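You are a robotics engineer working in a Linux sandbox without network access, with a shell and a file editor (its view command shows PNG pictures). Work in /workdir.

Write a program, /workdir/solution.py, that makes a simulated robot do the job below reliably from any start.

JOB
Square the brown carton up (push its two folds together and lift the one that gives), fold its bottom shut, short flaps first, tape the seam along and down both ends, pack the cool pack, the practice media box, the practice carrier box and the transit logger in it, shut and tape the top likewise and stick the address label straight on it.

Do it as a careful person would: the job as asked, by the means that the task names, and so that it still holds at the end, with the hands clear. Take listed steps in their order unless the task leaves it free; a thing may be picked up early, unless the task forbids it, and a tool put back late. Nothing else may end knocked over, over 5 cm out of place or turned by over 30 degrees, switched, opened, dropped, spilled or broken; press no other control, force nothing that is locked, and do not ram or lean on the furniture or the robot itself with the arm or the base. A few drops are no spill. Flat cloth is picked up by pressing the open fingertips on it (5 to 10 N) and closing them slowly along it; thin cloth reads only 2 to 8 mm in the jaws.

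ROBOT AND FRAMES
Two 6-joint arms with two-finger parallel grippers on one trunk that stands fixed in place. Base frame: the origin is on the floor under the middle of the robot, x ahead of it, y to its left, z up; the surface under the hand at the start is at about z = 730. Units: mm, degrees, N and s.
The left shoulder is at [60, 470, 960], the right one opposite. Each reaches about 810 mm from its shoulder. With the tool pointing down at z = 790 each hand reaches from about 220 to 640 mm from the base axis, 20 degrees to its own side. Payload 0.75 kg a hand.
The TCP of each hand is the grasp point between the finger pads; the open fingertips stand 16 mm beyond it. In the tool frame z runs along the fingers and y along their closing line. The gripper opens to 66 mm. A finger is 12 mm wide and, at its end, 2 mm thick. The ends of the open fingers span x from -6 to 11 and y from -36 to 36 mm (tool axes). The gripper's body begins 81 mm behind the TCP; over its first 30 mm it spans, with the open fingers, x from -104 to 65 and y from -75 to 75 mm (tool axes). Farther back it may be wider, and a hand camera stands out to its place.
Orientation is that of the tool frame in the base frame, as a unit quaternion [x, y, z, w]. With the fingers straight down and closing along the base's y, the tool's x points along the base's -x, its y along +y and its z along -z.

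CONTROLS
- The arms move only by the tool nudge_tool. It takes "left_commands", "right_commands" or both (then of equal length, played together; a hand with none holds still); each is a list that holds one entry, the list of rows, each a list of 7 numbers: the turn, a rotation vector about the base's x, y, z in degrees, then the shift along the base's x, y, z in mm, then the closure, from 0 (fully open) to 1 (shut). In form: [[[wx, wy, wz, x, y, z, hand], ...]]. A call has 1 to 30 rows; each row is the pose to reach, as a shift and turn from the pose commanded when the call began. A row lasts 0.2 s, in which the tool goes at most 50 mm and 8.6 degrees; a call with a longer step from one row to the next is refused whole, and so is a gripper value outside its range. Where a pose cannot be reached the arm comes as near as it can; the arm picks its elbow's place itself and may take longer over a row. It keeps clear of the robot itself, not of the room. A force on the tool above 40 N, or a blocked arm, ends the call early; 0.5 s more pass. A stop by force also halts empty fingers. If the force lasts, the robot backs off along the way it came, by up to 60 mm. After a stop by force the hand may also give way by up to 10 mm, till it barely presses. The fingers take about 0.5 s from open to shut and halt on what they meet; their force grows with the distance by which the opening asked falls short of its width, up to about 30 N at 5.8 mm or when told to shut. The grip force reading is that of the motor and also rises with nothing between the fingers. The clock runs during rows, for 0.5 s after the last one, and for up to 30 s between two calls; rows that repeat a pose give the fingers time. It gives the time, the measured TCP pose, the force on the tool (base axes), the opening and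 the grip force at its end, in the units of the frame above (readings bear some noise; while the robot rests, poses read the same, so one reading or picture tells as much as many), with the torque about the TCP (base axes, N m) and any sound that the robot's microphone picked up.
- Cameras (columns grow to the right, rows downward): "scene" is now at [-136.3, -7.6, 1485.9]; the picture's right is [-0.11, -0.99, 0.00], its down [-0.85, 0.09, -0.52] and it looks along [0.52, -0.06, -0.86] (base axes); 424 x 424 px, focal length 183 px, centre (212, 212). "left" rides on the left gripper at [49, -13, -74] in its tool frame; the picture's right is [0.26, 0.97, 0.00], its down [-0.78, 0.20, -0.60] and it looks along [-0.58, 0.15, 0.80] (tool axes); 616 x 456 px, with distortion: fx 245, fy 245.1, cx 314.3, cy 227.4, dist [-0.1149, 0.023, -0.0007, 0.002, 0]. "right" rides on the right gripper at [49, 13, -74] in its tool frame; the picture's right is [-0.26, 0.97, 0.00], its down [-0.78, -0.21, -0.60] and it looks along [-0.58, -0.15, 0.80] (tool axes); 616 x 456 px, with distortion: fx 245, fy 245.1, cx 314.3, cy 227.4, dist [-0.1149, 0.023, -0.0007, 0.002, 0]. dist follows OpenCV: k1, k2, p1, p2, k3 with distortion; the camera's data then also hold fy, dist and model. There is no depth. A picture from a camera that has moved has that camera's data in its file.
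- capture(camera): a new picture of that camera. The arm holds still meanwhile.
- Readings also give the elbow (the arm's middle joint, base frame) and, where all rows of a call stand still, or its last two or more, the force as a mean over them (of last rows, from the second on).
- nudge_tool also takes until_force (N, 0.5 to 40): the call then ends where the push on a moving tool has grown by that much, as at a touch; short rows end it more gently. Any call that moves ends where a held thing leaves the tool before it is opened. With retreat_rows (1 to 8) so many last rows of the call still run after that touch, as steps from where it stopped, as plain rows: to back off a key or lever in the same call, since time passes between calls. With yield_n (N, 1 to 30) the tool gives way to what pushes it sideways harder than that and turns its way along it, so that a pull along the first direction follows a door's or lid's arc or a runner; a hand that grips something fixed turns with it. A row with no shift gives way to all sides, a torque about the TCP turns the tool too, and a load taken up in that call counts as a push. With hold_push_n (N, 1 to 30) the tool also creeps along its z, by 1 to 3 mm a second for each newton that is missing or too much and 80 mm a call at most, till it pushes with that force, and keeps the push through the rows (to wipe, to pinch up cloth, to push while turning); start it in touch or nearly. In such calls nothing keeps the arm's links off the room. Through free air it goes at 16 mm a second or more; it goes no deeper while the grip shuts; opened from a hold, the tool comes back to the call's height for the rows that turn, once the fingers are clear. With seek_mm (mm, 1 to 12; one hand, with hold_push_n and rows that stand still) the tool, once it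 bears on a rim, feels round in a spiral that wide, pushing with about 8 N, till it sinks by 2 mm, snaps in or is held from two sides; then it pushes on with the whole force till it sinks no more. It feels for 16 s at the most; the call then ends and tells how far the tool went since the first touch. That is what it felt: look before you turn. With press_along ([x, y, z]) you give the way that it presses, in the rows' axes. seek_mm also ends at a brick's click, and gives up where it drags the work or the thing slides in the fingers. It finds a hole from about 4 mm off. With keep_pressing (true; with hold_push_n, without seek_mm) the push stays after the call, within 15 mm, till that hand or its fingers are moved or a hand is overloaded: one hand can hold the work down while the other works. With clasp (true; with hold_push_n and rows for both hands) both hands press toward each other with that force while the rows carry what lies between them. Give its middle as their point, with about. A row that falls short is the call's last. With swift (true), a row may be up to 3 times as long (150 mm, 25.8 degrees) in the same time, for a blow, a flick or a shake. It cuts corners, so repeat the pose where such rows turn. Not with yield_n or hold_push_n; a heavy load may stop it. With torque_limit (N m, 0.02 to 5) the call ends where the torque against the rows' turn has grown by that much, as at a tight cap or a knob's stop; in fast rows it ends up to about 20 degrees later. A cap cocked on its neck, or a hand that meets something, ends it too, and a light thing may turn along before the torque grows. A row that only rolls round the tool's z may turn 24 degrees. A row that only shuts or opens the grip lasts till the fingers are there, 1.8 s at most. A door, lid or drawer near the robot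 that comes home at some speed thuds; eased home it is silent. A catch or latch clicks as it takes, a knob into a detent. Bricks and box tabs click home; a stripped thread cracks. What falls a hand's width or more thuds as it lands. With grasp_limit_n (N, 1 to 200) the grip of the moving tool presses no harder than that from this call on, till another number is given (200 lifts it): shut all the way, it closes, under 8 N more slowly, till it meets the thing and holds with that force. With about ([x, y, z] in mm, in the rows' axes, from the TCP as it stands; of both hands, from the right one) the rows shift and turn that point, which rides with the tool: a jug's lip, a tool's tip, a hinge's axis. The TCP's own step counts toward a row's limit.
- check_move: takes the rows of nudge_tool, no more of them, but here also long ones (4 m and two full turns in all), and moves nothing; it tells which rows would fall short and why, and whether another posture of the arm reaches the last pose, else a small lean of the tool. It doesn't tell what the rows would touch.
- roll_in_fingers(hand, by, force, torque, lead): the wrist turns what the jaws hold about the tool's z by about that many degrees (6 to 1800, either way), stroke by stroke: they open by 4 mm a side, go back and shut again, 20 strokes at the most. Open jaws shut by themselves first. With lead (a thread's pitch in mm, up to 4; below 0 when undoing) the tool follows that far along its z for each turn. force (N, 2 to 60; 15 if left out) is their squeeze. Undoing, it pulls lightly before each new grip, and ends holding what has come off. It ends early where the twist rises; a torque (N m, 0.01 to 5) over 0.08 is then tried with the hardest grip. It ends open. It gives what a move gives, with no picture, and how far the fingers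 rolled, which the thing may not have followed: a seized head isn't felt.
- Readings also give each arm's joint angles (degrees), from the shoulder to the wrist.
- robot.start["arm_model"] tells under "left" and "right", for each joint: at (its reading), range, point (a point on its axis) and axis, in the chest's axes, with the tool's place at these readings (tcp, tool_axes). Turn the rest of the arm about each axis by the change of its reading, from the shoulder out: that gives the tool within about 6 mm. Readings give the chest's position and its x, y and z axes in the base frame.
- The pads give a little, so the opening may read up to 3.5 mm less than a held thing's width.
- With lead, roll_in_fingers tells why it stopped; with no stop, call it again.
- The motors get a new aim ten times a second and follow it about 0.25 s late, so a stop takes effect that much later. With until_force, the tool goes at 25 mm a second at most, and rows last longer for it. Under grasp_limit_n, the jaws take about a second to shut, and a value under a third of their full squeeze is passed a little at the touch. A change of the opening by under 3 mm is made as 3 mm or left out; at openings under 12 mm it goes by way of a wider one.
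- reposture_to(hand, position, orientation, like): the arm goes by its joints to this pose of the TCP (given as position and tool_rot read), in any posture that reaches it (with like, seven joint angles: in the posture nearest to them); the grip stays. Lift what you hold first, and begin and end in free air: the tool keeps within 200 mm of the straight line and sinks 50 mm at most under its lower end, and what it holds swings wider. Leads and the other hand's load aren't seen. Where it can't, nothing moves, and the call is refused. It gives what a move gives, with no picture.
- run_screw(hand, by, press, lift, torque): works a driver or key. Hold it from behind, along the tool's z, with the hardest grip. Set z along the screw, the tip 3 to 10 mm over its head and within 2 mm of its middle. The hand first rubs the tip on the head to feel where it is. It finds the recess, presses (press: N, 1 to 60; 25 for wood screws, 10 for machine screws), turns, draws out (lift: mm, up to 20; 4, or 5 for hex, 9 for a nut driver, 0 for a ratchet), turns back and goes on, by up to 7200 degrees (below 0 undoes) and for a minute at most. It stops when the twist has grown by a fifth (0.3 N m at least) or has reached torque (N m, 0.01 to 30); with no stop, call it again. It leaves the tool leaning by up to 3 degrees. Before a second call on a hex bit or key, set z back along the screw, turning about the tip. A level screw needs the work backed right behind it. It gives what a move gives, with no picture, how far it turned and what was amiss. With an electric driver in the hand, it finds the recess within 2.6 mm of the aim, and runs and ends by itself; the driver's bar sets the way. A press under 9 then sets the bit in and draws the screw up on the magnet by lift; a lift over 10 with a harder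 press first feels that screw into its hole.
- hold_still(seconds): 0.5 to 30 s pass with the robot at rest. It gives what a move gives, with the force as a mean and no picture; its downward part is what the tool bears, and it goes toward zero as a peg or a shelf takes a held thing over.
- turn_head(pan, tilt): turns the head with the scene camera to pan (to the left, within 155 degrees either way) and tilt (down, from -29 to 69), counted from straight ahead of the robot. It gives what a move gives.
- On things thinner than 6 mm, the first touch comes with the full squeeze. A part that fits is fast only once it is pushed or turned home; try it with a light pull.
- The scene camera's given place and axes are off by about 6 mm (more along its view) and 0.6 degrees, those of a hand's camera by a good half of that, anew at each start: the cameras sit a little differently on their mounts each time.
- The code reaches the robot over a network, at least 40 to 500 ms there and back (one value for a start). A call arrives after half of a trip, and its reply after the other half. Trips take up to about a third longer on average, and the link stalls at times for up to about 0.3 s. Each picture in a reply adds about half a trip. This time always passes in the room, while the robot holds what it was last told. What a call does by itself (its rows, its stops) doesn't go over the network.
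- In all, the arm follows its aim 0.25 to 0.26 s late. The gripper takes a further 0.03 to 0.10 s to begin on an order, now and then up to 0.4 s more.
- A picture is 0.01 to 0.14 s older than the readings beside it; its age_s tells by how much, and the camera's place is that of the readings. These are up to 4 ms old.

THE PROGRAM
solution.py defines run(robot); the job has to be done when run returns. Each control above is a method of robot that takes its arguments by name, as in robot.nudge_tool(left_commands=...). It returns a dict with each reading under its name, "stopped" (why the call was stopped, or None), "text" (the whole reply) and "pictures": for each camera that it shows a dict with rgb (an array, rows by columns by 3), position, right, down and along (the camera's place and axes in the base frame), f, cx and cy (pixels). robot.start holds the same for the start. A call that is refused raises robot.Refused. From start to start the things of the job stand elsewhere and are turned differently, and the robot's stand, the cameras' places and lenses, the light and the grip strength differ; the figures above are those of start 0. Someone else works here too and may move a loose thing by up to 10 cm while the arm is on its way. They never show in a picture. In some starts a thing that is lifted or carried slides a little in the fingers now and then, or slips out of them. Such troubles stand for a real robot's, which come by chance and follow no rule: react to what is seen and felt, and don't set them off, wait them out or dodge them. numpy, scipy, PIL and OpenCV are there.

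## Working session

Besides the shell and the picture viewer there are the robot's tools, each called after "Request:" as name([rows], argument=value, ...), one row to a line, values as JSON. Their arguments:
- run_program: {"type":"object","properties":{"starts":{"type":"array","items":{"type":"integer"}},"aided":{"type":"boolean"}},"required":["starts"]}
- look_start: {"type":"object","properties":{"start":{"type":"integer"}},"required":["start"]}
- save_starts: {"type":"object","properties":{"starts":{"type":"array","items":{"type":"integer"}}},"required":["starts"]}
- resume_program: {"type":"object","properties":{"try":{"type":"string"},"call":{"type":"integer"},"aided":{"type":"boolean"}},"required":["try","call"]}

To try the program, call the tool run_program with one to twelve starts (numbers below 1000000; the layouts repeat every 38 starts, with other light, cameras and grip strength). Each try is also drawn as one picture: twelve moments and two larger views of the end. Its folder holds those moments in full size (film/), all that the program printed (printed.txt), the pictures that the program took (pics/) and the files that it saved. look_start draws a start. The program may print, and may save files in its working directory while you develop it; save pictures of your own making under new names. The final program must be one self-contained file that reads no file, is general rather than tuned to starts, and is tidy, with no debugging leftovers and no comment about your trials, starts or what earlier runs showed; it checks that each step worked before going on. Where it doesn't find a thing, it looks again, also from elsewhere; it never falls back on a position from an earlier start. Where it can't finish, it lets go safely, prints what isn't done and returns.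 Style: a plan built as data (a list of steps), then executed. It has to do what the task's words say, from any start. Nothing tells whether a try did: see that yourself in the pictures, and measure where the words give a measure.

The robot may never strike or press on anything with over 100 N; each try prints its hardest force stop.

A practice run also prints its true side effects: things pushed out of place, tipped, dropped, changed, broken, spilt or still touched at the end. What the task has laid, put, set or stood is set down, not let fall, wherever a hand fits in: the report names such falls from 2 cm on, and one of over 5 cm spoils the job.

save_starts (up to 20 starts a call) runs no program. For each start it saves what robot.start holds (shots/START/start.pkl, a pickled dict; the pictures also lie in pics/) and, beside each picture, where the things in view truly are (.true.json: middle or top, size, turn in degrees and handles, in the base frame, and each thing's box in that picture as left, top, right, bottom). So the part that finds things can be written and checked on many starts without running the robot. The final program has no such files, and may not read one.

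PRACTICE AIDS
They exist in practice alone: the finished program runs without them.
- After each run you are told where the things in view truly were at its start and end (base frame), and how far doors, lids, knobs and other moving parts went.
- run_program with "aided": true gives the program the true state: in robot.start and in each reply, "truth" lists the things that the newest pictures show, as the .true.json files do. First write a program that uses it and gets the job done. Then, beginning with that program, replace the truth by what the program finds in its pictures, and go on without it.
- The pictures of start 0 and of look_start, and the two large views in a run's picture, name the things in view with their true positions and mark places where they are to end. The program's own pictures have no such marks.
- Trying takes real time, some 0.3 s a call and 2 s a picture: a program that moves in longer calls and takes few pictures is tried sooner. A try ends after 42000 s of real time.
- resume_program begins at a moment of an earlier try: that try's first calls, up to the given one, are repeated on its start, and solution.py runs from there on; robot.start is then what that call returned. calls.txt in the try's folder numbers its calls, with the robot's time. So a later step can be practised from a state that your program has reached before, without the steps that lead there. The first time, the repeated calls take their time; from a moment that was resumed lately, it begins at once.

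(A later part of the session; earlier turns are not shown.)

```bash
cd /workdir && ls runs | tail -20 && wc -l src/*.py && cat dev/sq.py
```

```text
098_start5
098_start9
099_start11
099_start12
099_start13
099_start14
099_start15
099_start16
099_start17
099_start4
099_start5
099_start9
100_start11
100_start13
100_start14
100_start15
100_start16
100_start17
100_start4
100_start9
  282 src/a_base.py
  138 src/c_cal.py
  160 src/d_rig.py
  310 src/e_see.py
  251 src/f_job.py
  361 src/g_carton.py
  251 src/h_tape.py
  120 src/i_label.py
    9 src/mk.py
   86 src/z_plan.py
 1968 total
import sys,re
for run in sys.argv[1:]:
    L=open(f'/workdir/runs/{run}/log.txt').read().splitlines(); i=[k for k,l in enumerate(L) if l.startswith('== 2')][0]; out=[]
    for l in L[i+1:]:
        if l[:2] in('==','!!'): out.append(l[:12]); break
        if l.startswith('  box'): out.append(l.strip().replace(' [0 0 0 0]','').replace(' p-0',' ').replace(' p0',' ').replace(' r0','').replace(' r-0','')); continue
        m=re.search(r' r(\[[^]]*\]e\[[^]]*\])',l); t=re.search(r'T\[\S+ (\S+) \S+ (\S+)\] p(\S+) r(\S+) s(\S+)',l)
        if t: out.append(m.group(1)+'y%s,r%s,s%s'%(t.group(1),t.group(4),t.group(5)))
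    print(run,' '.join(out[1:]).replace(',r0','').replace(',r-0',''))
```

```bash
cd /workdir && sed -n 1,260p src/g_carton.py
```

```text
# ---------------------------------------------------------------- opening the flat carton

def sliding_way(job):
    """Places through which the flat carton gets to its spot without brushing the tape gun."""
    start = job.places[FLAT]
    gun = job.places[GUN].world(np.vstack([disc(124, 27, 5, 53)[0], skin((-62, 0, 5), (70, 11, 5))]))
    way = [start]
    for share in np.linspace(0, 1, 7)[1:]:
        place = start.toward(job.flat_spot, share)
        while FLAT.blocks(place)[0].gap(gun) < 8:
            place = place._replace(y=place.y + 3)
        way.append(place)
    return way


def slide_flat(job):
    rig = job.rig

    def hands(place, start, z, press=0.0, drag=0.0):
        station = {}
        for arm, along in zip(rig.arms, (78, -130)):
            spot = (np.clip(0.5 * (390 - start.world((0, along, 0))[0]), -35, 50), along, z)
            x, y, _ = max((end.world(spot) - arm.shoulder for end in (start, job.flat_spot)), key=norm)
            R = rot_z(bearing(y, x) - start.yaw / 2) @ rot_y(-np.clip((np.hypot(x, y) - 535) / 3.5, 6, 28)) @ DOWN
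            onward = unit(job.flat_spot.world(spot) - start.world(spot)) @ place.R
            station[arm] = place.tip(spot, R, onward * drag - Z * press)
        return station

    for _ in range(4):
        clear_room(job)
        start = job.approach(FLAT, lambda place: hands(place, place, 85))
        if start.distance(job.flat_spot) < 16:
            return
        way = sliding_way(job)
        rig.move(hands(start, start, 28), speed=20)
        rig.move(hands(start, start, 10, 4), speed=6)
        rig.move(*(hands(place, start, 10, 4, 3) for place in way), speed=9, turn=2.5)
        rig.move(hands(way[-1], start, 85), speed=15)
        job.places[FLAT] = way[-1]
        job.find(FLAT, *rig.arms)
    raise Trouble("the flat carton does not follow the fingers")


def buckle(job):
    """Push the folds together and lift the right one. Gives the carton's place and where the folds' fingers stood."""
    rig, (left, right) = job.rig, job.rig.arms

    def hands(flat, left_tip, right_tip, left_force=ZERO, right_force=ZERO):
        return {left: flat.tip(left_tip, sideways(left, 22), left_force), right: flat.tip(right_tip, sideways(right, 0), right_force)}

    def tips():
        return [flat.local(arm.now.tip) * (0, 1, 1) for arm in rig.arms]

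    flat = job.approach(FLAT, *(lambda flat, z=z: hands(flat, (0, 126, z), (0, -280, z)) for z in (85, 22)))
    if flat.distance(job.flat_spot) > 25:
        raise Trouble("the flat carton is off its spot")
    rig.move(hands(flat, (0, 126, 0), (0, -280, -3), (0, 0, -5)), speed=5)
    pin, heel = tips()
    if max(pin[2], heel[2]) > 7:
        raise Trouble("a finger came down on the carton")
    rig.move(hands(flat, pin, heel + Z * 4, (0, 0, -8)))
    heel[1] = pin[1] - 388

    def squeeze(push, lift=0, press=0):
        return hands(flat, pin, heel + (0, lift ** 2 / 500, lift), (0, -0.7 * push, -10), (0, push, -press))

    rig.move(squeeze(3, 4), squeeze(4, press=5), squeeze(8, press=4), speed=3.5)
    heel = tips()[1]
    push = min(16 + 1.5 * job.attempt, 21)
    rig.move(squeeze(8, 18), speed=3)
    span = np.subtract(*tips())[1]
    rig.move(squeeze(push, 18), speed=4, hold=3)
    rig.move(squeeze(push, 45), squeeze(14, 68), speed=3.5)
    if span - np.subtract(*tips())[1] < 12.5:
        rig.move(squeeze(3, 4), hands(flat, pin + (0, 5, 15), heel + (0, -12, 15)), speed=8)
        raise Trouble("neither fold gave")
    return flat, pin, heel


def open_up(job):
    """Raise the fold that has given till the carton stays open."""
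    rig, (left, right) = job.rig, job.rig.arms

    def fold(angle, push=0.0, off=ZERO):
        c, s = cos_sin(angle)
        return {right: flat.tip(heel + (0, 150 * (1 - c), 150 * s - angle / 10) + off, sideways(right, 0), Y * push)}

    if not job.box:
        slide_flat(job)
        flat, pin, heel = buckle(job)
        del job.places[FLAT]
        job.box = Box(*flat.world((0, pin[1] - 195, 0))[:2], flat.yaw, 0, -90, -64, 0, 0, 0, 0, ON_FLAPS).resting()
        rig.move({left: flat.tip(pin, sideways(left, 28), (0, -1, -5)), **fold(38, 2)}, speed=8)
        rig.move(*(fold(angle, 1) for angle in (45, 56, 67, 80, 67, 56, 45)), speed=12)
        rig.move({left: flat.tip(pin + (0, 15, 40), sideways(left, 28)), **fold(45, off=(0, -45, 15))}, speed=12)
    job.box, agreement = job.box.fitted(rig.look("scene", *rig.arms), shear=8)
    if job.box.shear < -74 or agreement < 0.85:
        job.box, job.places[FLAT] = None, job.flat_spot
        raise Trouble("the carton has stayed flat")


def square_up(job):
    """Bend the lying carton as far past square as it goes, for it springs back.

    The right hand pushes its upper corner with one finger. The other one bears on its top once the left hand has to make way.
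    """
    rig, (left, right) = job.rig, job.rig.arms

    def base(box):
        return Place(*box.middle.world(-Y * HALF_WIDTH * cos_sin(box.shear)[1])[:2], box.yaw)

    def pin(box, off=ZERO, press=0.0):
        return {left: base(box).tip(Y * 128 + off, sideways(left, 30), -press * vec(0, 0.2, 1))}

    def corner(box, angle, off=ZERO):
        c, s = cos_sin(angle)
        force = ZERO if any(off) else Y - Z * np.interp(angle, (65, 88, 138), (0, 10, 0))
        return {right: base(box).tip(vec(0, -105 - 146 * c, 150 * s - 18) + off, rot_x(21) @ DOWN, force, finger=-1)}

    def squat(box):
        return max(box.shear + 77, 15)

    def hands(out, up):
        return lambda box: {**pin(box, (0, out / 3, up - 15)), **corner(box, squat(box), (0, -out, up))}

    if job.attempt and abs(job.see_box(shear=8).shear) < 20:
        return
    box = job.approach(None, hands(30, 80), hands(18, 40), shear=8)
    rig.move({**pin(box, press=5), **corner(box, squat(box), Y * -16)}, speed=6)
    rig.move(*(corner(box, angle) for angle in np.linspace(squat(box), 90, 8)), speed=8, hold=2)
    rig.move(*(pin(box, off) for off in ((0, 12, 8), (0, 70, 80), (0, 180, 200))), speed=20)
    rig.move(*(corner(box, angle) for angle in np.linspace(97, 139, 7)), speed=8)
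    rig.move(corner(box, 125, Z * 14), corner(box, 95, (0, -15, 38)), corner(box, 90, (0, -80, 50)), speed=12)
    job.box = box._replace(**Place(*base(box).world(Y * -15)[:2], box.yaw)._asdict(), shear=-12).resting()
    if abs(job.see_box(shear=6).shear) > 25:
        raise Trouble("the carton sprang back out of square")


# ---------------------------------------------------------------- carrying the carton between the hands

def clasp(arm, middle, turn, tilt, gap=0.0, force=0.0, spot=ZERO, roll=0.0, spin=0.0, grip=OPEN):
    """Fingertips against an end wall of the carton, which is turned by turn about its middle."""
    R = turn @ rot_y(roll) @ sideways(arm, 90 - tilt) @ rot_z(spin)
    inward = -arm.side * turn[:, 1]
    edge = np.clip(29 * R[:, 0] @ inward, -5, 5)
    return middle.pose(turn @ spot - inward * (HALF_LENGTH + gap), R, vec(edge, 0, FINGER), inward * force, grip)


def raised(place, by):
    return place._replace(z=place.z + by)


def stand_up(job):
    """Turn the lying carton so that its bottom flaps point up."""
    rig, (left, right) = job.rig, job.rig.arms

    def hands(middle, angle, gap=0.0, force=7.0):
        shared = dict(middle=middle, turn=rot_y(angle), gap=gap, force=0 if gap else force, spot=Z * 26)
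        return {left: clasp(left, tilt=16, roll=-45, **shared),
                right: clasp(right, tilt=16 * (1 - angle / 45), roll=45, spin=180, **shared)}

    start = job.approach(None, lambda box: hands(raised(box.middle, 80), 0, 60), lambda box: hands(box.middle, 0, 25), shear=4).middle
    end = job.folding_spot._replace(z=ON_FLAPS)
    rig.move(hands(start, 0), speed=6)
    rig.move(hands(raised(start, 30), 0), speed=10)
    rig.move(*(hands(raised(end, 50), angle) for angle in range(0, 91, 15)), hands(raised(end, 12), 90), speed=14, turn=5)
    rig.move(hands(raised(end, -3), 90), speed=4)
    rig.move(hands(end, 90, 25), hands(raised(end, 120), 90, 90), speed=15)
    job.box = job.box._replace(**end._asdict(), pitch=0)
    job.see_box(shear=4)


def slide_box(job, spot, within):
    """Slide the standing carton to a spot."""
    rig = job.rig

    def hands(middle, gap=0.0):
        relief = np.clip(3 * (job.box.yaw - 18), 0, 45)  # keeps the left wrist off its stops
        return {arm: clasp(arm, middle, rot_z(job.box.shear), tilt, gap, 0 if gap else 6, Z * (33 - roll / 2), roll, 180)
                for arm, tilt, roll in zip(rig.arms, (16, 26), (relief, 0))}

    for _ in range(3):
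        if job.box.middle.distance(spot) < within:
            return
        start = job.approach(None, lambda box: hands(raised(box.middle, 70), 55), lambda box: hands(box.middle, 22)).middle
        end = spot._replace(z=start.z)
        rig.move(hands(start), speed=6)
        rig.move(hands(raised(start, 3)), hands(raised(end, 3)), speed=8, turn=2)
        rig.move(hands(end), speed=5)
        rig.move(hands(end, 25), hands(raised(end, 70), 55), speed=15)
        job.box = job.box._replace(**end._asdict())
        job.see_box()
    if job.box.middle.distance(spot) > 2 * within:
        raise Trouble("the carton does not slide to its spot")


def turn_over(job):
    """Set the carton on its taped bottom: the left hand turns it, the shut right one is the pivot."""
    rig, (left, right) = job.rig, job.rig.arms

    def hands(middle, angle, gap=0.0):
        force, turn = 0 if gap else 7, rot_y(-angle) @ rot_z(job.box.shear)
        pivot = turn @ (0, -HALF_LENGTH, -19) + Y * HALF_LENGTH
        return {left: clasp(left, middle, turn, 14 * cos_sin(angle)[0], gap, force, Z * -19),
                right: clasp(right, middle, np.eye(3), 14, gap, force, pivot, spin=180, grip=SHUT)}

    start = job.approach(None, lambda box: hands(raised(box.middle, 100), 0, 70), lambda box: hands(box.middle, 0, 25)).middle
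    end = job.folding_spot._replace(z=ON_BOTTOM)
    high = end._replace(z=180)
    rig.move(hands(start, 0), speed=6)
    rig.move(hands(raised(start, 40), 0), hands(high, 0), speed=10, turn=2)
    rig.move(*(hands(high, angle) for angle in range(15, 181, 15)), turn=5)
    rig.move(hands(raised(end, 15), 180), speed=10)
    rig.move(hands(raised(end, -2), 180), speed=4)
    rig.move(hands(raised(end, 4), 180, 25), hands(raised(end, 160), 180, 70), speed=15)
    job.box = Box(*end, 0, -job.box.shear, 0, 0, 0, 0, ON_BOTTOM)
    job.see_box()


# ---------------------------------------------------------------- the flaps

LOCKING = 19  # from this fold on, a long flap keeps the short ones down


def inspect(job):
    """Look at the carton from both ends. Flaps are taken to be folded no farther than the pictures prove."""
    job.travel({arm: job.box.lid.tip((0, 185 * arm.side, 55), sideways(arm, 80)) for arm in job.rig.arms})
    views, free = job.rig.look("scene", *job.rig.arms), dict.fromkeys(FLAPS, 24)
    box, agreement = job.box.fitted(views, **free)
    if agreement < 0.9:
        raise Trouble("the carton does not stand as it should")
    least, _ = box._replace(near=min(box.near, 0), far=min(box.far, 0)).fitted(views, x=0, y=0, yaw=0, near=16, far=16)
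    job.box = box._replace(**{flap: min(getattr(box, flap), getattr(least, flap), 90) for flap in FLAPS})
    return views


def spread_flaps(job):
    """Bend the long flaps outward, to let the hand in."""
    rig = job.rig

    def hands(box, angle, back=0.0, up=0.0):
        c, s = cos_sin(angle)
        station = {}
        for arm in rig.arms:
            mirror = vec(-arm.side, 1, 1)
            outward = vec(c, 0, -s) * mirror
            point = vec(75 + 55 * s, 0, 55 * c + up) * mirror - outward * (back + 4)
            R = rot_y(arm.side * (12 - angle / 10)) @ sideways(arm, 40)
            station[arm] = box.rim.tip(point, R, ZERO if back else outward * 4.5, SHUT)
        return station

    box = job.approach(None, lambda box: hands(box, 0, 16, 70))
    rig.move(hands(box, 0, 16), speed=25)
    rig.settle(*rig.arms)
    rig.move(*(hands(box, angle) for angle in (0, 15, 30, 45)), speed=8)
    rig.move(hands(box, 5, 10), hands(box, 0, 12, 70), speed=15)
    job.box = box._replace(near=-14, far=-14)
    inspect(job)
```

```bash
cd /workdir && python3 dev/sq.py 100_start{4,9,13,14,16,11,15,17} | cut -c1-1100
```

```text
100_start4 [391 -263 75]e[0 0 -1]y-101,s-66 box [395 -101 0 43] s-57 0.97 T[401 -101 1 34]  s-66 [397 -260 46]e[2 2 0]y-101,s-71 [414 -129 149]e[20 -20 5]y-40,s-9 [402 -115 144]e[8 -6 0]y-22,s-12 [397 4 96]e[2 2 4]y133,s-49 [395 -188 194]e[1 1 0]y126,s-58 box [408 123 -1 44] s-56 0.99 T[409 126 -2 43]  s-58 !! the carto
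100_start9 [390 -199 78]e[2 -2 0]y-34,s-66 box [391 -34 -1 38] s-61 0.97 T[395 -34 0 34]  s-66 [390 -194 37]e[2 0 1]y-36,s-74 [415 -62 142]e[24 -24 -3]y36,r-1,s-16 [387 -39 129]e[-4 -1 -15]y82,r-4,s-42 [394 72 98]e[2 1 6]y202,s-47 [390 -117 196]e[0 1 2]y190,s-64 box [412 189 -6 36] s-63 0.99 T[413 190 -6 37]  s-64 !! the carto
100_start13 [394 -180 77]e[1 0 0]y-16,s-67 box [393 -17 0 35] s-64 0.96 T[397 -16 1 34]  s-67 [393 -177 34]e[1 0 1]y-17,s-75 [415 -44 140]e[22 -24 -4]y54,r-1,s-18 [388 -23 126]e[-5 -3 -18]y98,r-4,s-41 [392 90 95]e[-1 -1 2]y218,s-48 [395 -99 194]e[2 0 0]y207,s-65 box [421 204 -8 36] s-63 0.99 T[422 207 -9 36]  s-65 !! the carto
100_start14 [388 -259 83]e[1 1 3]y-97,s-66 box [388 -96 -1 40] s-59 0.96 T[394 -97 1 34]  s-66 [386 -256 42]e[2 1 2]y-99,s-73 [409 -125 144]e[21 -23 0]y-30,r-1,s-16 [384 -102 133]e[-4 0 -12]y20,s-64 [390 13 99]e[0 4 7]y20,s-64 [385 -181 196]e[-1 1 2]y20,s-64 box [397 22 -3 41] s-58 0.98 T[401 20 -3 37]  s-64 !! the carto
100_start16 [390 -264 76]e[1 0 -1]y-100,s-66 box [392 -100 -2 40] s-59 0.97 T[398 -100 0 34]  s-66 !! stopped i
100_start11 [384 -177 80]e[-2 1 -1]y-15,s-66 box [390 -14 -3 38] s-61 0.96 T[398 -15 0 34]  s-66 [382 -176 36]e[1 -2 0]y-17,s-75 [397 -22 145]e[8 -4 1]y59,s-0 [397 -21 145]e[7 -3 1]y60,s-0 [402 94 104]e[6 2 12]y140,s45 [389 -98 193]e[4 0 -1]y77,s-9 box [420 78 -5 77] s-10 0.99 T[421 77 -6 78]  s-9 == 3 stand i
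100_start15 [388 -235 76]e[0 1 0]y-74,s-66 box [387 -72 -1 41] s-58 0.96 T[392 -74 2 35]  s-66 [386 -234 42]e[0 0 1]y-75,s-72 [390 -80 146]e[3 -2 1]y1,r1,s0 [390 -80 145]e[2 -1 1]y2,s-0 [392 33 106]e[4 2 13]y79,s45 [386 -157 196]e[-1 2 2]y19,s-11 box [400 17 0 77] s-12 0.98 T[401 19 0 78]  s-11 == 3 stand i
100_start17 [386 -259 78]e[0 0 0]y-98,s-66 box [392 -97 -2 42] s-58 0.97 T[396 -98 -1 35]  s-66 [386 -258 43]e[0 -1 0]y-100,s-73 [403 -108 148]e[10 -5 4]y-25,r1,s1 [402 -107 147]e[9 -3 3]y-24,s1 [403 11 108]e[7 4 16]y59,s45 [390 -182 194]e[1 1 0]y-6,s-7 box [405 -5 0 78] s-6 0.98 T[407 -6 0 78]  s-7 == 3 stand i
```

```bash
cd /workdir && cat src/d_rig.py && sed -n 1,175p src/a_base.py
```

```text
# ---------------------------------------------------------------- the robot

ROOM = Place(0, 0, 0)
TABLE_TOP = Block(ROOM, (0, -999, -99), (999, 999, 0))
STAND_PLATE = Block(ROOM, (-999, -595, 30), (180, 595, 103))


class Rig:
    """Moves the arms and takes pictures. A station is a dict that gives a Pose for each arm that is to move."""

    def __init__(self, robot):
        self.robot = robot
        self.left, self.right = self.arms = Arm("left"), Arm("right")
        self.cameras = {arm: Camera(arm.name, arm) for arm in self.arms}
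        self.cameras["scene"] = Camera("scene")
        self.heard = ""
        self.reply = None
        self.read(robot.start)
        for arm in self.arms:
            arm.find_aim()
            arm.start_afresh(OPEN)

    def read(self, reply):
        self.reply = reply
        self.heard += "".join(f" {value}" for key, value in reply.items() if "sound" in key or "heard" in key)
        for arm in self.arms:
            arm.read(reply)

    def look(self, *cameras):
        cameras = [self.cameras[key] for key in cameras]
        return [View(camera, self.robot.capture(camera=camera.name)["pictures"][camera.name]) for camera in cameras]

    def play(self, track, **options):
        """Send a track (for each row, each arm's aim and closure) to the robot."""
        while track:
            origin = {arm: arm.pose(arm.aim) for arm in track[0]}
            last, rows, sent = dict(origin), {arm: [] for arm in origin}, []
            while track and len(sent) < 30:
                poses = {arm: arm.pose(*order) for arm, order in track[0].items()}
                if any(norm(pose.p - last[arm].p) > 49 or norm(turn_of(pose.R @ last[arm].R.T)) > 8.4
                       for arm, pose in poses.items()):
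                    track.insert(0, {arm: ((arm.aim + aim) / 2, grip) for arm, (aim, grip) in track[0].items()})
                    continue
                for arm, pose in poses.items():
                    row = (*turn_of(pose.R @ origin[arm].R.T), *(pose.p - origin[arm].p), pose.grip)
                    rows[arm].append([float(value) for value in row])
                    arm.aim = track[0][arm][0]
                last = poses
                sent.append(track.pop(0))
            self.read(self.robot.nudge_tool(**{arm.name + "_commands": [rows[arm]] for arm in rows}, **options))
            stopped = self.reply["stopped"] or ""
            if stopped or "short by" in self.reply["text"]:
                for arm in self.arms:
                    arm.find_aim()
                losers = [arm for arm in self.arms if len(arm.carried) and f"{arm.name} hand): the held thing left" in stopped]
                for arm in losers:
                    arm.load, arm.carried = NO_LOAD
                if "the held thing left" in stopped and not losers:
                    done = np.argmin([sum(norm(aim - arm.aim) for arm, (aim, _) in row.items()) for row in sent])
                    track = sent[done:] + track
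                    continue
                if stopped or track or max(norm(arm.pose(arm.aim).p - last[arm].p) for arm in rows) > 15:
                    for arm in self.arms:
                        arm.start_afresh(arm.goal.grip)
                    kind = Overload if "force" in stopped and not losers else Trouble
                    raise kind(stopped.split(";")[0].split(" (the")[0] or "a pose was out of reach")

    def move(self, *stations, speed=30.0, turn=6.0, hold=0, **options):
        """Go through the stations on straight lines, at speed mm and turn degrees a row at the most."""
        arms = [arm for arm in self.arms if any(arm in station for station in stations)]
        track = []
        for station in stations:
            legs = {arm: (arm.goal, station.get(arm, arm.goal)) for arm in arms}
            turns = {arm: turn_of(b.R @ a.R.T) for arm, (a, b) in legs.items()}
            rows = max(max(norm(b.p - a.p + 1.2 * (b.force - a.force)) / speed, norm(turns[arm]) / turn)
                       for arm, (a, b) in legs.items())
            for share in np.linspace(0, 1, int(rows + 0.999) + 1 + (rows < 0.001))[1:]:
                track.append({})
                for arm, (a, b) in legs.items():
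                    pose = Pose(a.p + (b.p - a.p) * share, rotation(turns[arm] * share) @ a.R,
                                a.grip if b.grip is None else b.grip, a.force + (b.force - a.force) * share,
                                b.lever if b.force.any() else a.lever)
                    track[-1][arm] = arm.command(arm.joints(pose, arm.goal_q), pose)
        self.play(track + track[-1:] * hold, **options)

    def settle(self, *arms, within=2.0, tries=3):
        """Take up what the soft joints have left of the last move. For hands in free air only."""
        for _ in range(tries):
            row = {}
            for arm in arms:
                if arm.miss() > within:
                    miss = np.clip(arm.goal_q - arm.q, -2, 2)
                    miss *= abs(miss) > 0.07
                    arm.bias = np.clip(arm.bias + miss, -2, 2)
                    arm.slack = np.where(miss * arm.slack < 0, 0.6 * np.sign(miss), arm.slack)
                    row[arm] = arm.command(arm.goal_q, arm.goal)
            if not row:
                return
            self.play([row])

    def bear_down(self, arm):
        """Press harder till the hand is as low as it should be. Gives what it still lacks."""
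        for _ in range(3):
            lack = arm.now.p[2] - arm.goal.p[2]
            if lack > 3.5:
                self.move({arm: arm.goal._replace(force=arm.goal.force - Z * min(0.5 * lack, 2.5))})
        return arm.now.p[2] - arm.goal.p[2]

    def route(self, arm, end, obstacles):
        """A way through joint space to end that keeps the hand off the obstacles and off the other hand."""
        other = self.arms[arm is self.left]
        other_hand = other.surface(other.goal)[::5]

        def clearance(q):
            points = arm.surface(arm.pose(q))
            between = np.linalg.norm(points[::5, None] - other_hand, axis=2).min() - 45
            gaps = between, STAND_PLATE.gap(points) - 25, *(block.gap(points) for block in [TABLE_TOP, *obstacles])
            return np.minimum(gaps, 30)

        def raised(q, by):
            return q - vec(0, by, 0, 0, 0, 0)

        def worst(way):
            return min((clearance(q) - enough).min()
                       for a, b in zip(way, way[1:]) for q in np.linspace(a, b, int(abs(a - b).max() / 7) + 3))

        start = arm.goal_q
        enough = np.minimum(clearance(start), clearance(end)) - 3
        rated = []
        for first, last in ((0, 0), (0, 12), (12, 0), (12, 12), (0, 25), (25, 0), (25, 25), (40, 40)):
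            way = [start, raised(start, first), raised(end, last), end]
            rated.append((worst(way), way))
            if rated[-1][0] >= 0:
                break
        return max(rated, key=lambda entry: entry[0])[1]

    def travel(self, station, obstacles, speed=42.0, turn=7.5):
        """Go to a station through joint space, round the obstacles."""
        ways = {}
        for arm, pose in station.items():
            way = self.route(arm, arm.joints(pose), obstacles)
            way = np.vstack([np.linspace(a, b, 25) for a, b in zip(way, way[1:])])
            poses = [arm.pose(q) for q in way]
            steps = [max(norm(a.p - b.p) / speed, norm(turn_of(a.R @ b.R.T)) / turn, abs(change).max() / 10, 1e-6)
                     for a, b, change in zip(poses, poses[1:], np.diff(way, axis=0))]
            ways[arm] = way, np.cumsum([0, *steps])
            arm.bias = arm.bias * 0.5
        rows = int(max(marks[-1] for _, marks in ways.values())) + 2
        pace = np.cumsum([min(1, 0.35 * min(row + 1, rows + 1 - row)) for row in range(rows + 1)])
        track = [{} for _ in pace]
        for arm, (way, marks) in ways.items():
            grip = arm.goal.grip if station[arm].grip is None else station[arm].grip
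            for row, share in zip(track, pace / pace[-1]):
                q = vec(*(np.interp(share * marks[-1], marks, joint) for joint in way.T))
                row[arm] = arm.command(q, arm.pose(q, grip))
        self.play(track)
        for arm in station:
            arm.refine_aim()
"""Erect, fill, tape and label a carton with a two-armed robot. Units: mm, degrees, N."""
import contextlib
import itertools
from collections import namedtuple

import cv2
import numpy as np
from scipy.optimize import least_squares
from scipy.spatial.transform import Rotation


class Trouble(Exception):
    """A step did not turn out as it should."""


class Overload(Trouble):
    """The robot ended a move because of the force that it read."""


# ---------------------------------------------------------------- geometry

X, Y, Z = np.eye(3)
ZERO = np.zeros(3)
TABLE = 730.0
FINGER = 16.0
OPEN, SHUT = 0.0, 1.0


def vec(*values):
    return np.array(values, float)


def norm(v):
    return float(np.linalg.norm(v))


def unit(v):
    return np.asarray(v, float) / max(norm(v), 1e-9)


def cos_sin(angle):
    return np.cos(np.radians(angle)), np.sin(np.radians(angle))


def bearing(y, x):
    return np.degrees(np.arctan2(y, x))


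def rot_x(angle):
    c, s = cos_sin(angle)
    return np.array([[1, 0, 0], [0, c, -s], [0, s, c]])


def rot_y(angle):
    c, s = cos_sin(angle)
    return np.array([[c, 0, s], [0, 1, 0], [-s, 0, c]])


def rot_z(angle):
    c, s = cos_sin(angle)
    return np.array([[c, -s, 0], [s, c, 0], [0, 0, 1]])


def rotation(turn):
    return cv2.Rodrigues(np.radians(np.asarray(turn, float)))[0]


def turn_of(R):
    return np.degrees(Rotation.from_matrix(R).as_rotvec())


def frame(z, x):
    """Axes with the given z and an x as near as can be to the given one."""
    z = unit(z)
    y = unit(np.cross(z, x))
    return np.column_stack([np.cross(y, z), y, z])


def corners(low, high):
    return np.array(list(itertools.product(*zip(low, high))), float)


def skin(low, high, pitch=18):
    """Points spread over the surface of an axis-aligned block."""
    axes = [np.linspace(a, b, int(abs(b - a) / pitch) + 2) for a, b in zip(low, high)]
    points = np.array(list(itertools.product(*axes)))
    return points[(np.isclose(points, low) | np.isclose(points, high)).any(1)]


class Place(namedtuple("Place", "x y yaw z", defaults=(0.0,))):
    """A level frame, z above the table."""

    @property
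    def R(self):
        return rot_z(self.yaw)

    def world(self, points):
        return np.asarray(points, float) @ self.R.T + (self.x, self.y, TABLE + self.z)

    def local(self, points):
        return (points - self.world(ZERO)) @ self.R

    def tip(self, point, R, force=ZERO, grip=OPEN, finger=0):
        """The pose with the fingertips (or one finger's, -1 or 1) at a point, all given in this frame."""
        return self.pose(point, R, vec(0, 34 * finger, FINGER), force, grip)

    def pose(self, point, R, lever=ZERO, force=ZERO, grip=None):
        """The pose that brings the lever's end, which rides with the tool, to a point and pushes there."""
        return Pose(self.world(point - R @ lever), self.R @ R, grip, self.R @ force, lever)

    def toward(self, other, share):
        return Place(*(a + (b - a) * share for a, b in zip(self, other)))

    def distance(self, other, radius=100.0):
        return np.hypot(self.x - other.x, self.y - other.y) + radius * np.radians(abs(self.yaw - other.yaw))


class Block(namedtuple("Block", "place low high")):
    """An obstacle, given by two corners in a frame on the table."""

    def gap(self, points):
        local = self.place.local(points)
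        outside = np.maximum(vec(*self.low) - local, local - self.high)
        return (np.linalg.norm(np.maximum(outside, 0), axis=1) + np.minimum(outside.max(1), 0)).min()


class Pose(namedtuple("Pose", "p R grip force lever", defaults=(None, ZERO, ZERO))):
    """A pose of the TCP, the closure, and the force that the tool is to exert at a point in tool axes."""

    @property
    def tip(self):
        return self.p + self.R[:, 2] * FINGER

    def shifted(self, shift):
        return Pose(self.p + shift, self.R, self.grip, ZERO, self.lever)

    def gripping(self, grip):
        return self._replace(grip=grip)


DOWN = frame(-Z, -X)


def sideways(arm, lean):
    """A hand that leans toward its own side, with its closing line along x."""
    return rot_x(-arm.side * lean) @ rot_z(90 * arm.side) @ DOWN


def closure(opening):
    return max(0.0, 1 - opening / 66)


# ---------------------------------------------------------------- one arm

UPPER_ARM, FOREARM, HAND, ELBOW_KINK = 305.9, 300.0, 199.7, 11.25
JOINT_RANGE = np.array([[-175, 175], [-104, 70], [ELBOW_KINK + 5, 178], [-175, 175], [-105, 126], [-175, 175]])
JOINT_STIFFNESS = vec(70, 170, 190, 65, 90, 30)  # N m per radian
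JOINT_FRICTION = vec(0.15, 0.72, 0.42, 0.33, 0.33, 0.25)  # degrees by which a moving joint trails
JOINT_SAG = vec(0, 0.13, 0.11, 0.5, 0.5, 1.3)  # degrees per N m of the arm's own weight
NO_LOAD = (0.0, ZERO), np.zeros((0, 3))
HAND_BODY = np.vstack([skin((-32, -75, -110), (32, 75, -81)), skin((-104, -22, -130), (-32, 22, -85)),
                       skin((32, -31, -100), (65, 31, -70)), skin((-35, -35, -235), (35, 35, -110), 40)])


def hand_points(grip):
    """Points on the hand's surface, in tool axes."""
    half = 33 * (1 - grip)
    sections = [(FINGER, -6, 11, 2.5), (-2, -12, 15, 8), (-20, -17, 20, 14), (-38, -23, 24, 19), (-58, -28, 28, 26)]
    fingers = [(x, side * (half + y), z) for z, back, front, thick in sections
               for x in (back, 2, front) for y in (0, thick) for side in (1, -1)]
    return np.vstack([fingers, HAND_BODY])


class Arm:
    """Kinematics, calibration and servo model of one arm. Its joint angles and poses are the true ones."""
```

```bash
cd /workdir && python3 dev/sq.py 099_start{4,9,13,14,16,11,15,17,5,12} 2>&1| cut -c1-700; grep -n -A14 "^== 2" runs/100_start9/log.txt | cut -c1-260 | head -16;  grep -n -A8 "^== 2" runs/100_start16/log.txt | cut -c1-260 | head -10
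```

```text
099_start4 [402 -245 76]e[0 1 1]y-96,s-66 box [391 -96 2 44] s-56 0.96 T[399 -96 3 34]  s-66 [402 -244 75]e[0 1 0]y-96,s-66 [400 -113 166]e[8 1 17]y-26,r1,s-5 [399 -104 168]e[8 10 27]y-21,r1,s-1 [399 -103 169]e[7 11 27]y-21,s-2 [386 9 120]e[-1 3 3]y-10,s-52 [392 -183 208]e[-2 0 0]y-9,s-52 box [388 -8 -1 51] s-50 0.98 T[392 -9 -1 49]  s-52 !! the carto
099_start9 [393 -182 72]e[3 0 1]y-31,s-66 box [386 -30 -3 37] s-61 0.96 T[394 -31 0 34]  s-66 [389 -184 70]e[-2 -2 -2]y-31,s-66 [390 -47 155]e[4 -3 5]y39,r-3,s-7 [390 -45 152]e[4 0 10]y40,r-2,s-5 [383 -43 143]e[-2 2 2]y72,r-5,s-38 [392 75 105]e[1 0 5]y199,s-43 [381 -114 193]e[-1 0 0]y191,s-57 box [412 189 -7 45] s-55 0.99 T[415 191 -7 45]  s-57 !! the carto
099_start13 [393 -169 74]e[1 -1 1]y-17,s-67 box [387 -18 0 34] s-64 0.95 T[394 -17 2 33]  s-67 [393 -168 74]e[1 1 1]y-17,s-67 [396 -32 164]e[9 -2 14]y56,r1,s-4 [395 -25 165]e[9 6 24]y59,r1,s-1 [395 -24 166]e[9 6 24]y60,s-2 [386 92 122]e[-1 2 8]y118,s45 [388 -100 205]e[2 1 0]y55,s-11 box [395 54 0 77] s-12 0.98 T[396 55 0 78]  s-11 == 3 stand i
099_start14 [393 -259 131]e[1 0 -1]y-116,s-88 box [384 -117 0 10] s-83 0.95 T[389 -116 2 6]  s-88 [386 -276 20]e[2 -1 1]y-116,s-88 box [385 -119 0 10] s-83 0.93 T[389 -116 2 6]  s-88 [385 -275 18]e[1 0 -1]y-116,s-88 [415 -159 156]e[30 -34 6]y-74,r-33,s-88 [418 -160 152]e[33 -36 10]y-75,r-32,s-88 [381 -120 140]e[-4 5 -2]y16,r-20,s-88 [383 0 100]e[-2 4 0]y34,s-88 [382 -193 191]e[-3 1 -1]y34,s-88 box [397 42 -1 5] s-86 0.97 T[398 34 -1 6]  s-88 !! the carto
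099_start16 [392 -253 72]e[1 -1 -1]y-102,s-68 box [389 -100 -1 38] s-61 0.97 T[397 -102 1 33]  s-68 [392 -253 72]e[1 -1 -1]y-102,s-68 [398 -111 169]e[9 4 19]y-26,r1,s-2 [397 -104 170]e[8 11 28]y-22,r1,s1 [397 -103 170]e[8 12 28]y-22,s0 [391 8 119]e[0 2 1]y-10,s-50 [386 -184 210]e[-1 1 0]y-11,s-51 box [398 -11 -4 53] s-47 0.98 T[401 -11 -4 51]  s-51 !! the carto
099_start11 [383 -166 72]e[-2 1 0]y-17,s-67 box [391 -15 -5 36] s-62 0.96 T[400 -17 -2 33]  s-67 [387 -168 72]e[1 0 -1]y-16,s-67 [401 -29 167]e[11 -1 17]y56,r1,s-3 [402 -25 167]e[11 4 26]y59,r1,s-1 [401 -24 168]e[11 5 26]y59,s-2 [401 94 125]e[0 2 9]y119,s45 [388 -98 206]e[4 0 -1]y52,s-11 box [410 52 -4 77] s-12 0.99 T[412 52 -4 78]  s-11 == 3 stand i
099_start15 [388 -222 79]e[1 -1 1]y-70,s-66 box [389 -69 -1 42] s-58 0.95 T[396 -70 1 34]  s-66 [388 -221 78]e[1 0 0]y-70,s-66 [398 -84 166]e[9 2 16]y2,r1,s-3 [398 -77 167]e[9 9 25]y6,r1,s-0 [398 -76 167]e[9 10 25]y6,s-1 [392 38 124]e[1 3 9]y64,s45 [387 -154 207]e[0 2 0]y-1,s-12 box [396 -4 -1 76] s-14 0.98 T[398 -1 -1 77]  s-12 == 3 stand i
099_start17 [388 -250 76]e[1 -1 -2]y-100,s-66 box [392 -98 -3 42] s-58 0.96 T[398 -100 -1 34]  s-66 [388 -249 78]e[1 -1 0]y-99,s-66 [402 -114 168]e[10 0 19]y-29,r1,s-3 [402 -107 170]e[10 8 28]y-25,r1,s0 [401 -105 170]e[10 9 28]y-24,s-0 [400 7 123]e[1 1 4]y-19,s-50 [388 -184 212]e[0 0 2]y-19,s-50 box [401 -20 -6 56] s-45 0.97 T[406 -19 -5 52]  s-50 !! the carto
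099_start5 [399 -170 73]e[0 0 0]y-20,s-66 box [392 -19 2 45] s-55 0.95 T[395 -20 3 34]  s-66 [399 -170 73]e[0 1 0]y-20,s-66 [401 -38 165]e[8 0 15]y50,r1,s-3 [400 -29 166]e[7 9 24]y54,r1,s0 [399 -29 166]e[7 9 24]y54,s-1 [388 85 123]e[0 3 9]y113,s45 [396 -106 205]e[1 1 -1]y50,s-9 box [392 48 2 77] s-10 0.98 T[393 50 3 78]  s-9 == 3 stand i
099_start12 [395 -188 68]e[1 0 1]y-36,s-67 box [390 -36 0 44] s-55 0.97 T[396 -36 1 33]  s-67 [394 -187 68]e[1 0 1]y-36,s-67 [400 -55 166]e[10 0 16]y33,r1,s-4 [400 -48 167]e[9 6 25]y36,r1,s-1 [399 -48 167]e[9 7 25]y37,s-2 [389 68 124]e[-1 2 9]y95,s45 [391 -125 206]e[0 0 -1]y29,s-11 box [397 31 1 77] s-9 0.97 T[398 29 1 78]  s-11 == 3 stand i
67:== 2 square it up call 103 clock 160 22:24:31
68-104 164 t square_up:1271 l[389 172 64]e[-1 -1 -1] r[405 -206 123]e[1 0 0]  
69-  box [391 -34 -1 39] s-60 [0 0 0 0] 0.98 T[395 -34 0 34] p0 r-0 s-66 
70-108 167 m square_up:1271 l[395 167 24]e[2 0 -1] r[390 -199 78]e[2 -2 0]  T[395 -34 0 34] p0 r-0 s-66 
71-  box [391 -34 -1 38] s-61 [0 0 0 0] 0.97 T[395 -34 0 34] p0 r-0 s-66 
72-114 172 s square_up:1271 l[393 169 25]e[-1 1 0] r[388 -195 79]e[0 2 1]  
73-115 174 m square_up:1272 l[392 165 2]e[-2 2 2]g63F[-16 15 26] r[390 -194 37]e[2 0 1]  T[395 -36 0 25] p0 r0 s-74 
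74-118 183 m square_up:1273 l[410 176 2]e[16 13 2]F[-1 13 20] r[415 -62 142]e[24 -24 -3]F[-7 -21 16]  T[416 36 2 77] p-0 r-1 s-16 
75-120 187 m square_up:1274 l[392 347 200]e[-4 4 0] r[387 -39 129]e[-4 -1 -15]  T[399 82 -3 70] p-0 r-4 s-42 
76-122 193 m square_up:1275 l[392 347 201]e[-4 4 1] r[394 72 98]e[2 1 6]  T[415 202 -6 55] p-0 r-0 s-47 
77-124 198 m square_up:1276 l[392 347 201]e[-4 4 1] r[390 -117 196]e[0 1 2]  T[413 190 -6 37] p0 r0 s-64 
78-  box [412 189 -6 36] s-63 [0 0 0 0] 0.99 T[413 190 -6 37] p0 r0 s-64 
79-!! the carton sprang back out of square
80-129 202 m let_go:1918 l[387 349 201]e[-5 3 0] r[390 -117 197]e[0 1 1]  
81-130 204 m let_go:1919 l[389 364 230]e[-3 5 -1] r[391 -124 228]e[1 2 1]  
51:== 2 square it up call 79 clock 112 22:23:48
52-80 116 t square_up:1271 l[394 111 64]e[-1 0 -1] r[400 -271 114]e[0 0 -1]  
53-  box [393 -101 -1 39] s-60 [0 0 0 0] 0.98 T[398 -100 0 34] p-0 r0 s-66 
54-84 118 m square_up:1271 l[399 103 24]e[1 2 -1] r[390 -264 76]e[1 0 -1]  T[398 -100 0 34] p-0 r0 s-66 
55-  box [392 -100 -2 40] s-59 [0 0 0 0] 0.97 T[398 -100 0 34] p-0 r0 s-66 
56-90 121 s square_up:1271 l[397 101 25]e[-1 0 0] r[388 -264 77]e[-2 0 -1]  
57-  STOP 91 stopped in row 7 (left hand): the force on the tool passed its limit at 40 N (the readings are from after the stop); the commanded pose is now the measured one
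58-!! stopped in row 7 (left hand): the force on the tool passed its limit at 40 N
59-92 124 m let_go:1918 l[396 97 6]e[1 -2 1] r[385 -262 40]e[-1 0 0]  
```

```bash
cd /workdir && ls runs/099_start4 runs/100_start9 runs/100_start9/film | head -70
```

```text
runs/099_start4:
calls.txt
ck1.pkl
ck2.pkl
film
film.png
log.txt
pics
printed.txt
solution.py
views.pkl

runs/100_start9:
calls.txt
ck1.pkl
ck2.pkl
film
film.png
log.txt
pics
printed.txt
solution.py
views.pkl

runs/100_start9/film:
00_0s.png
01_36s.png
02_63s.png
03_82s.png
04_114s.png
05_140s.png
06_168s.png
07_199s.png
08_225s.png
09_244s.png
10_256s.png
11_274s.png
```

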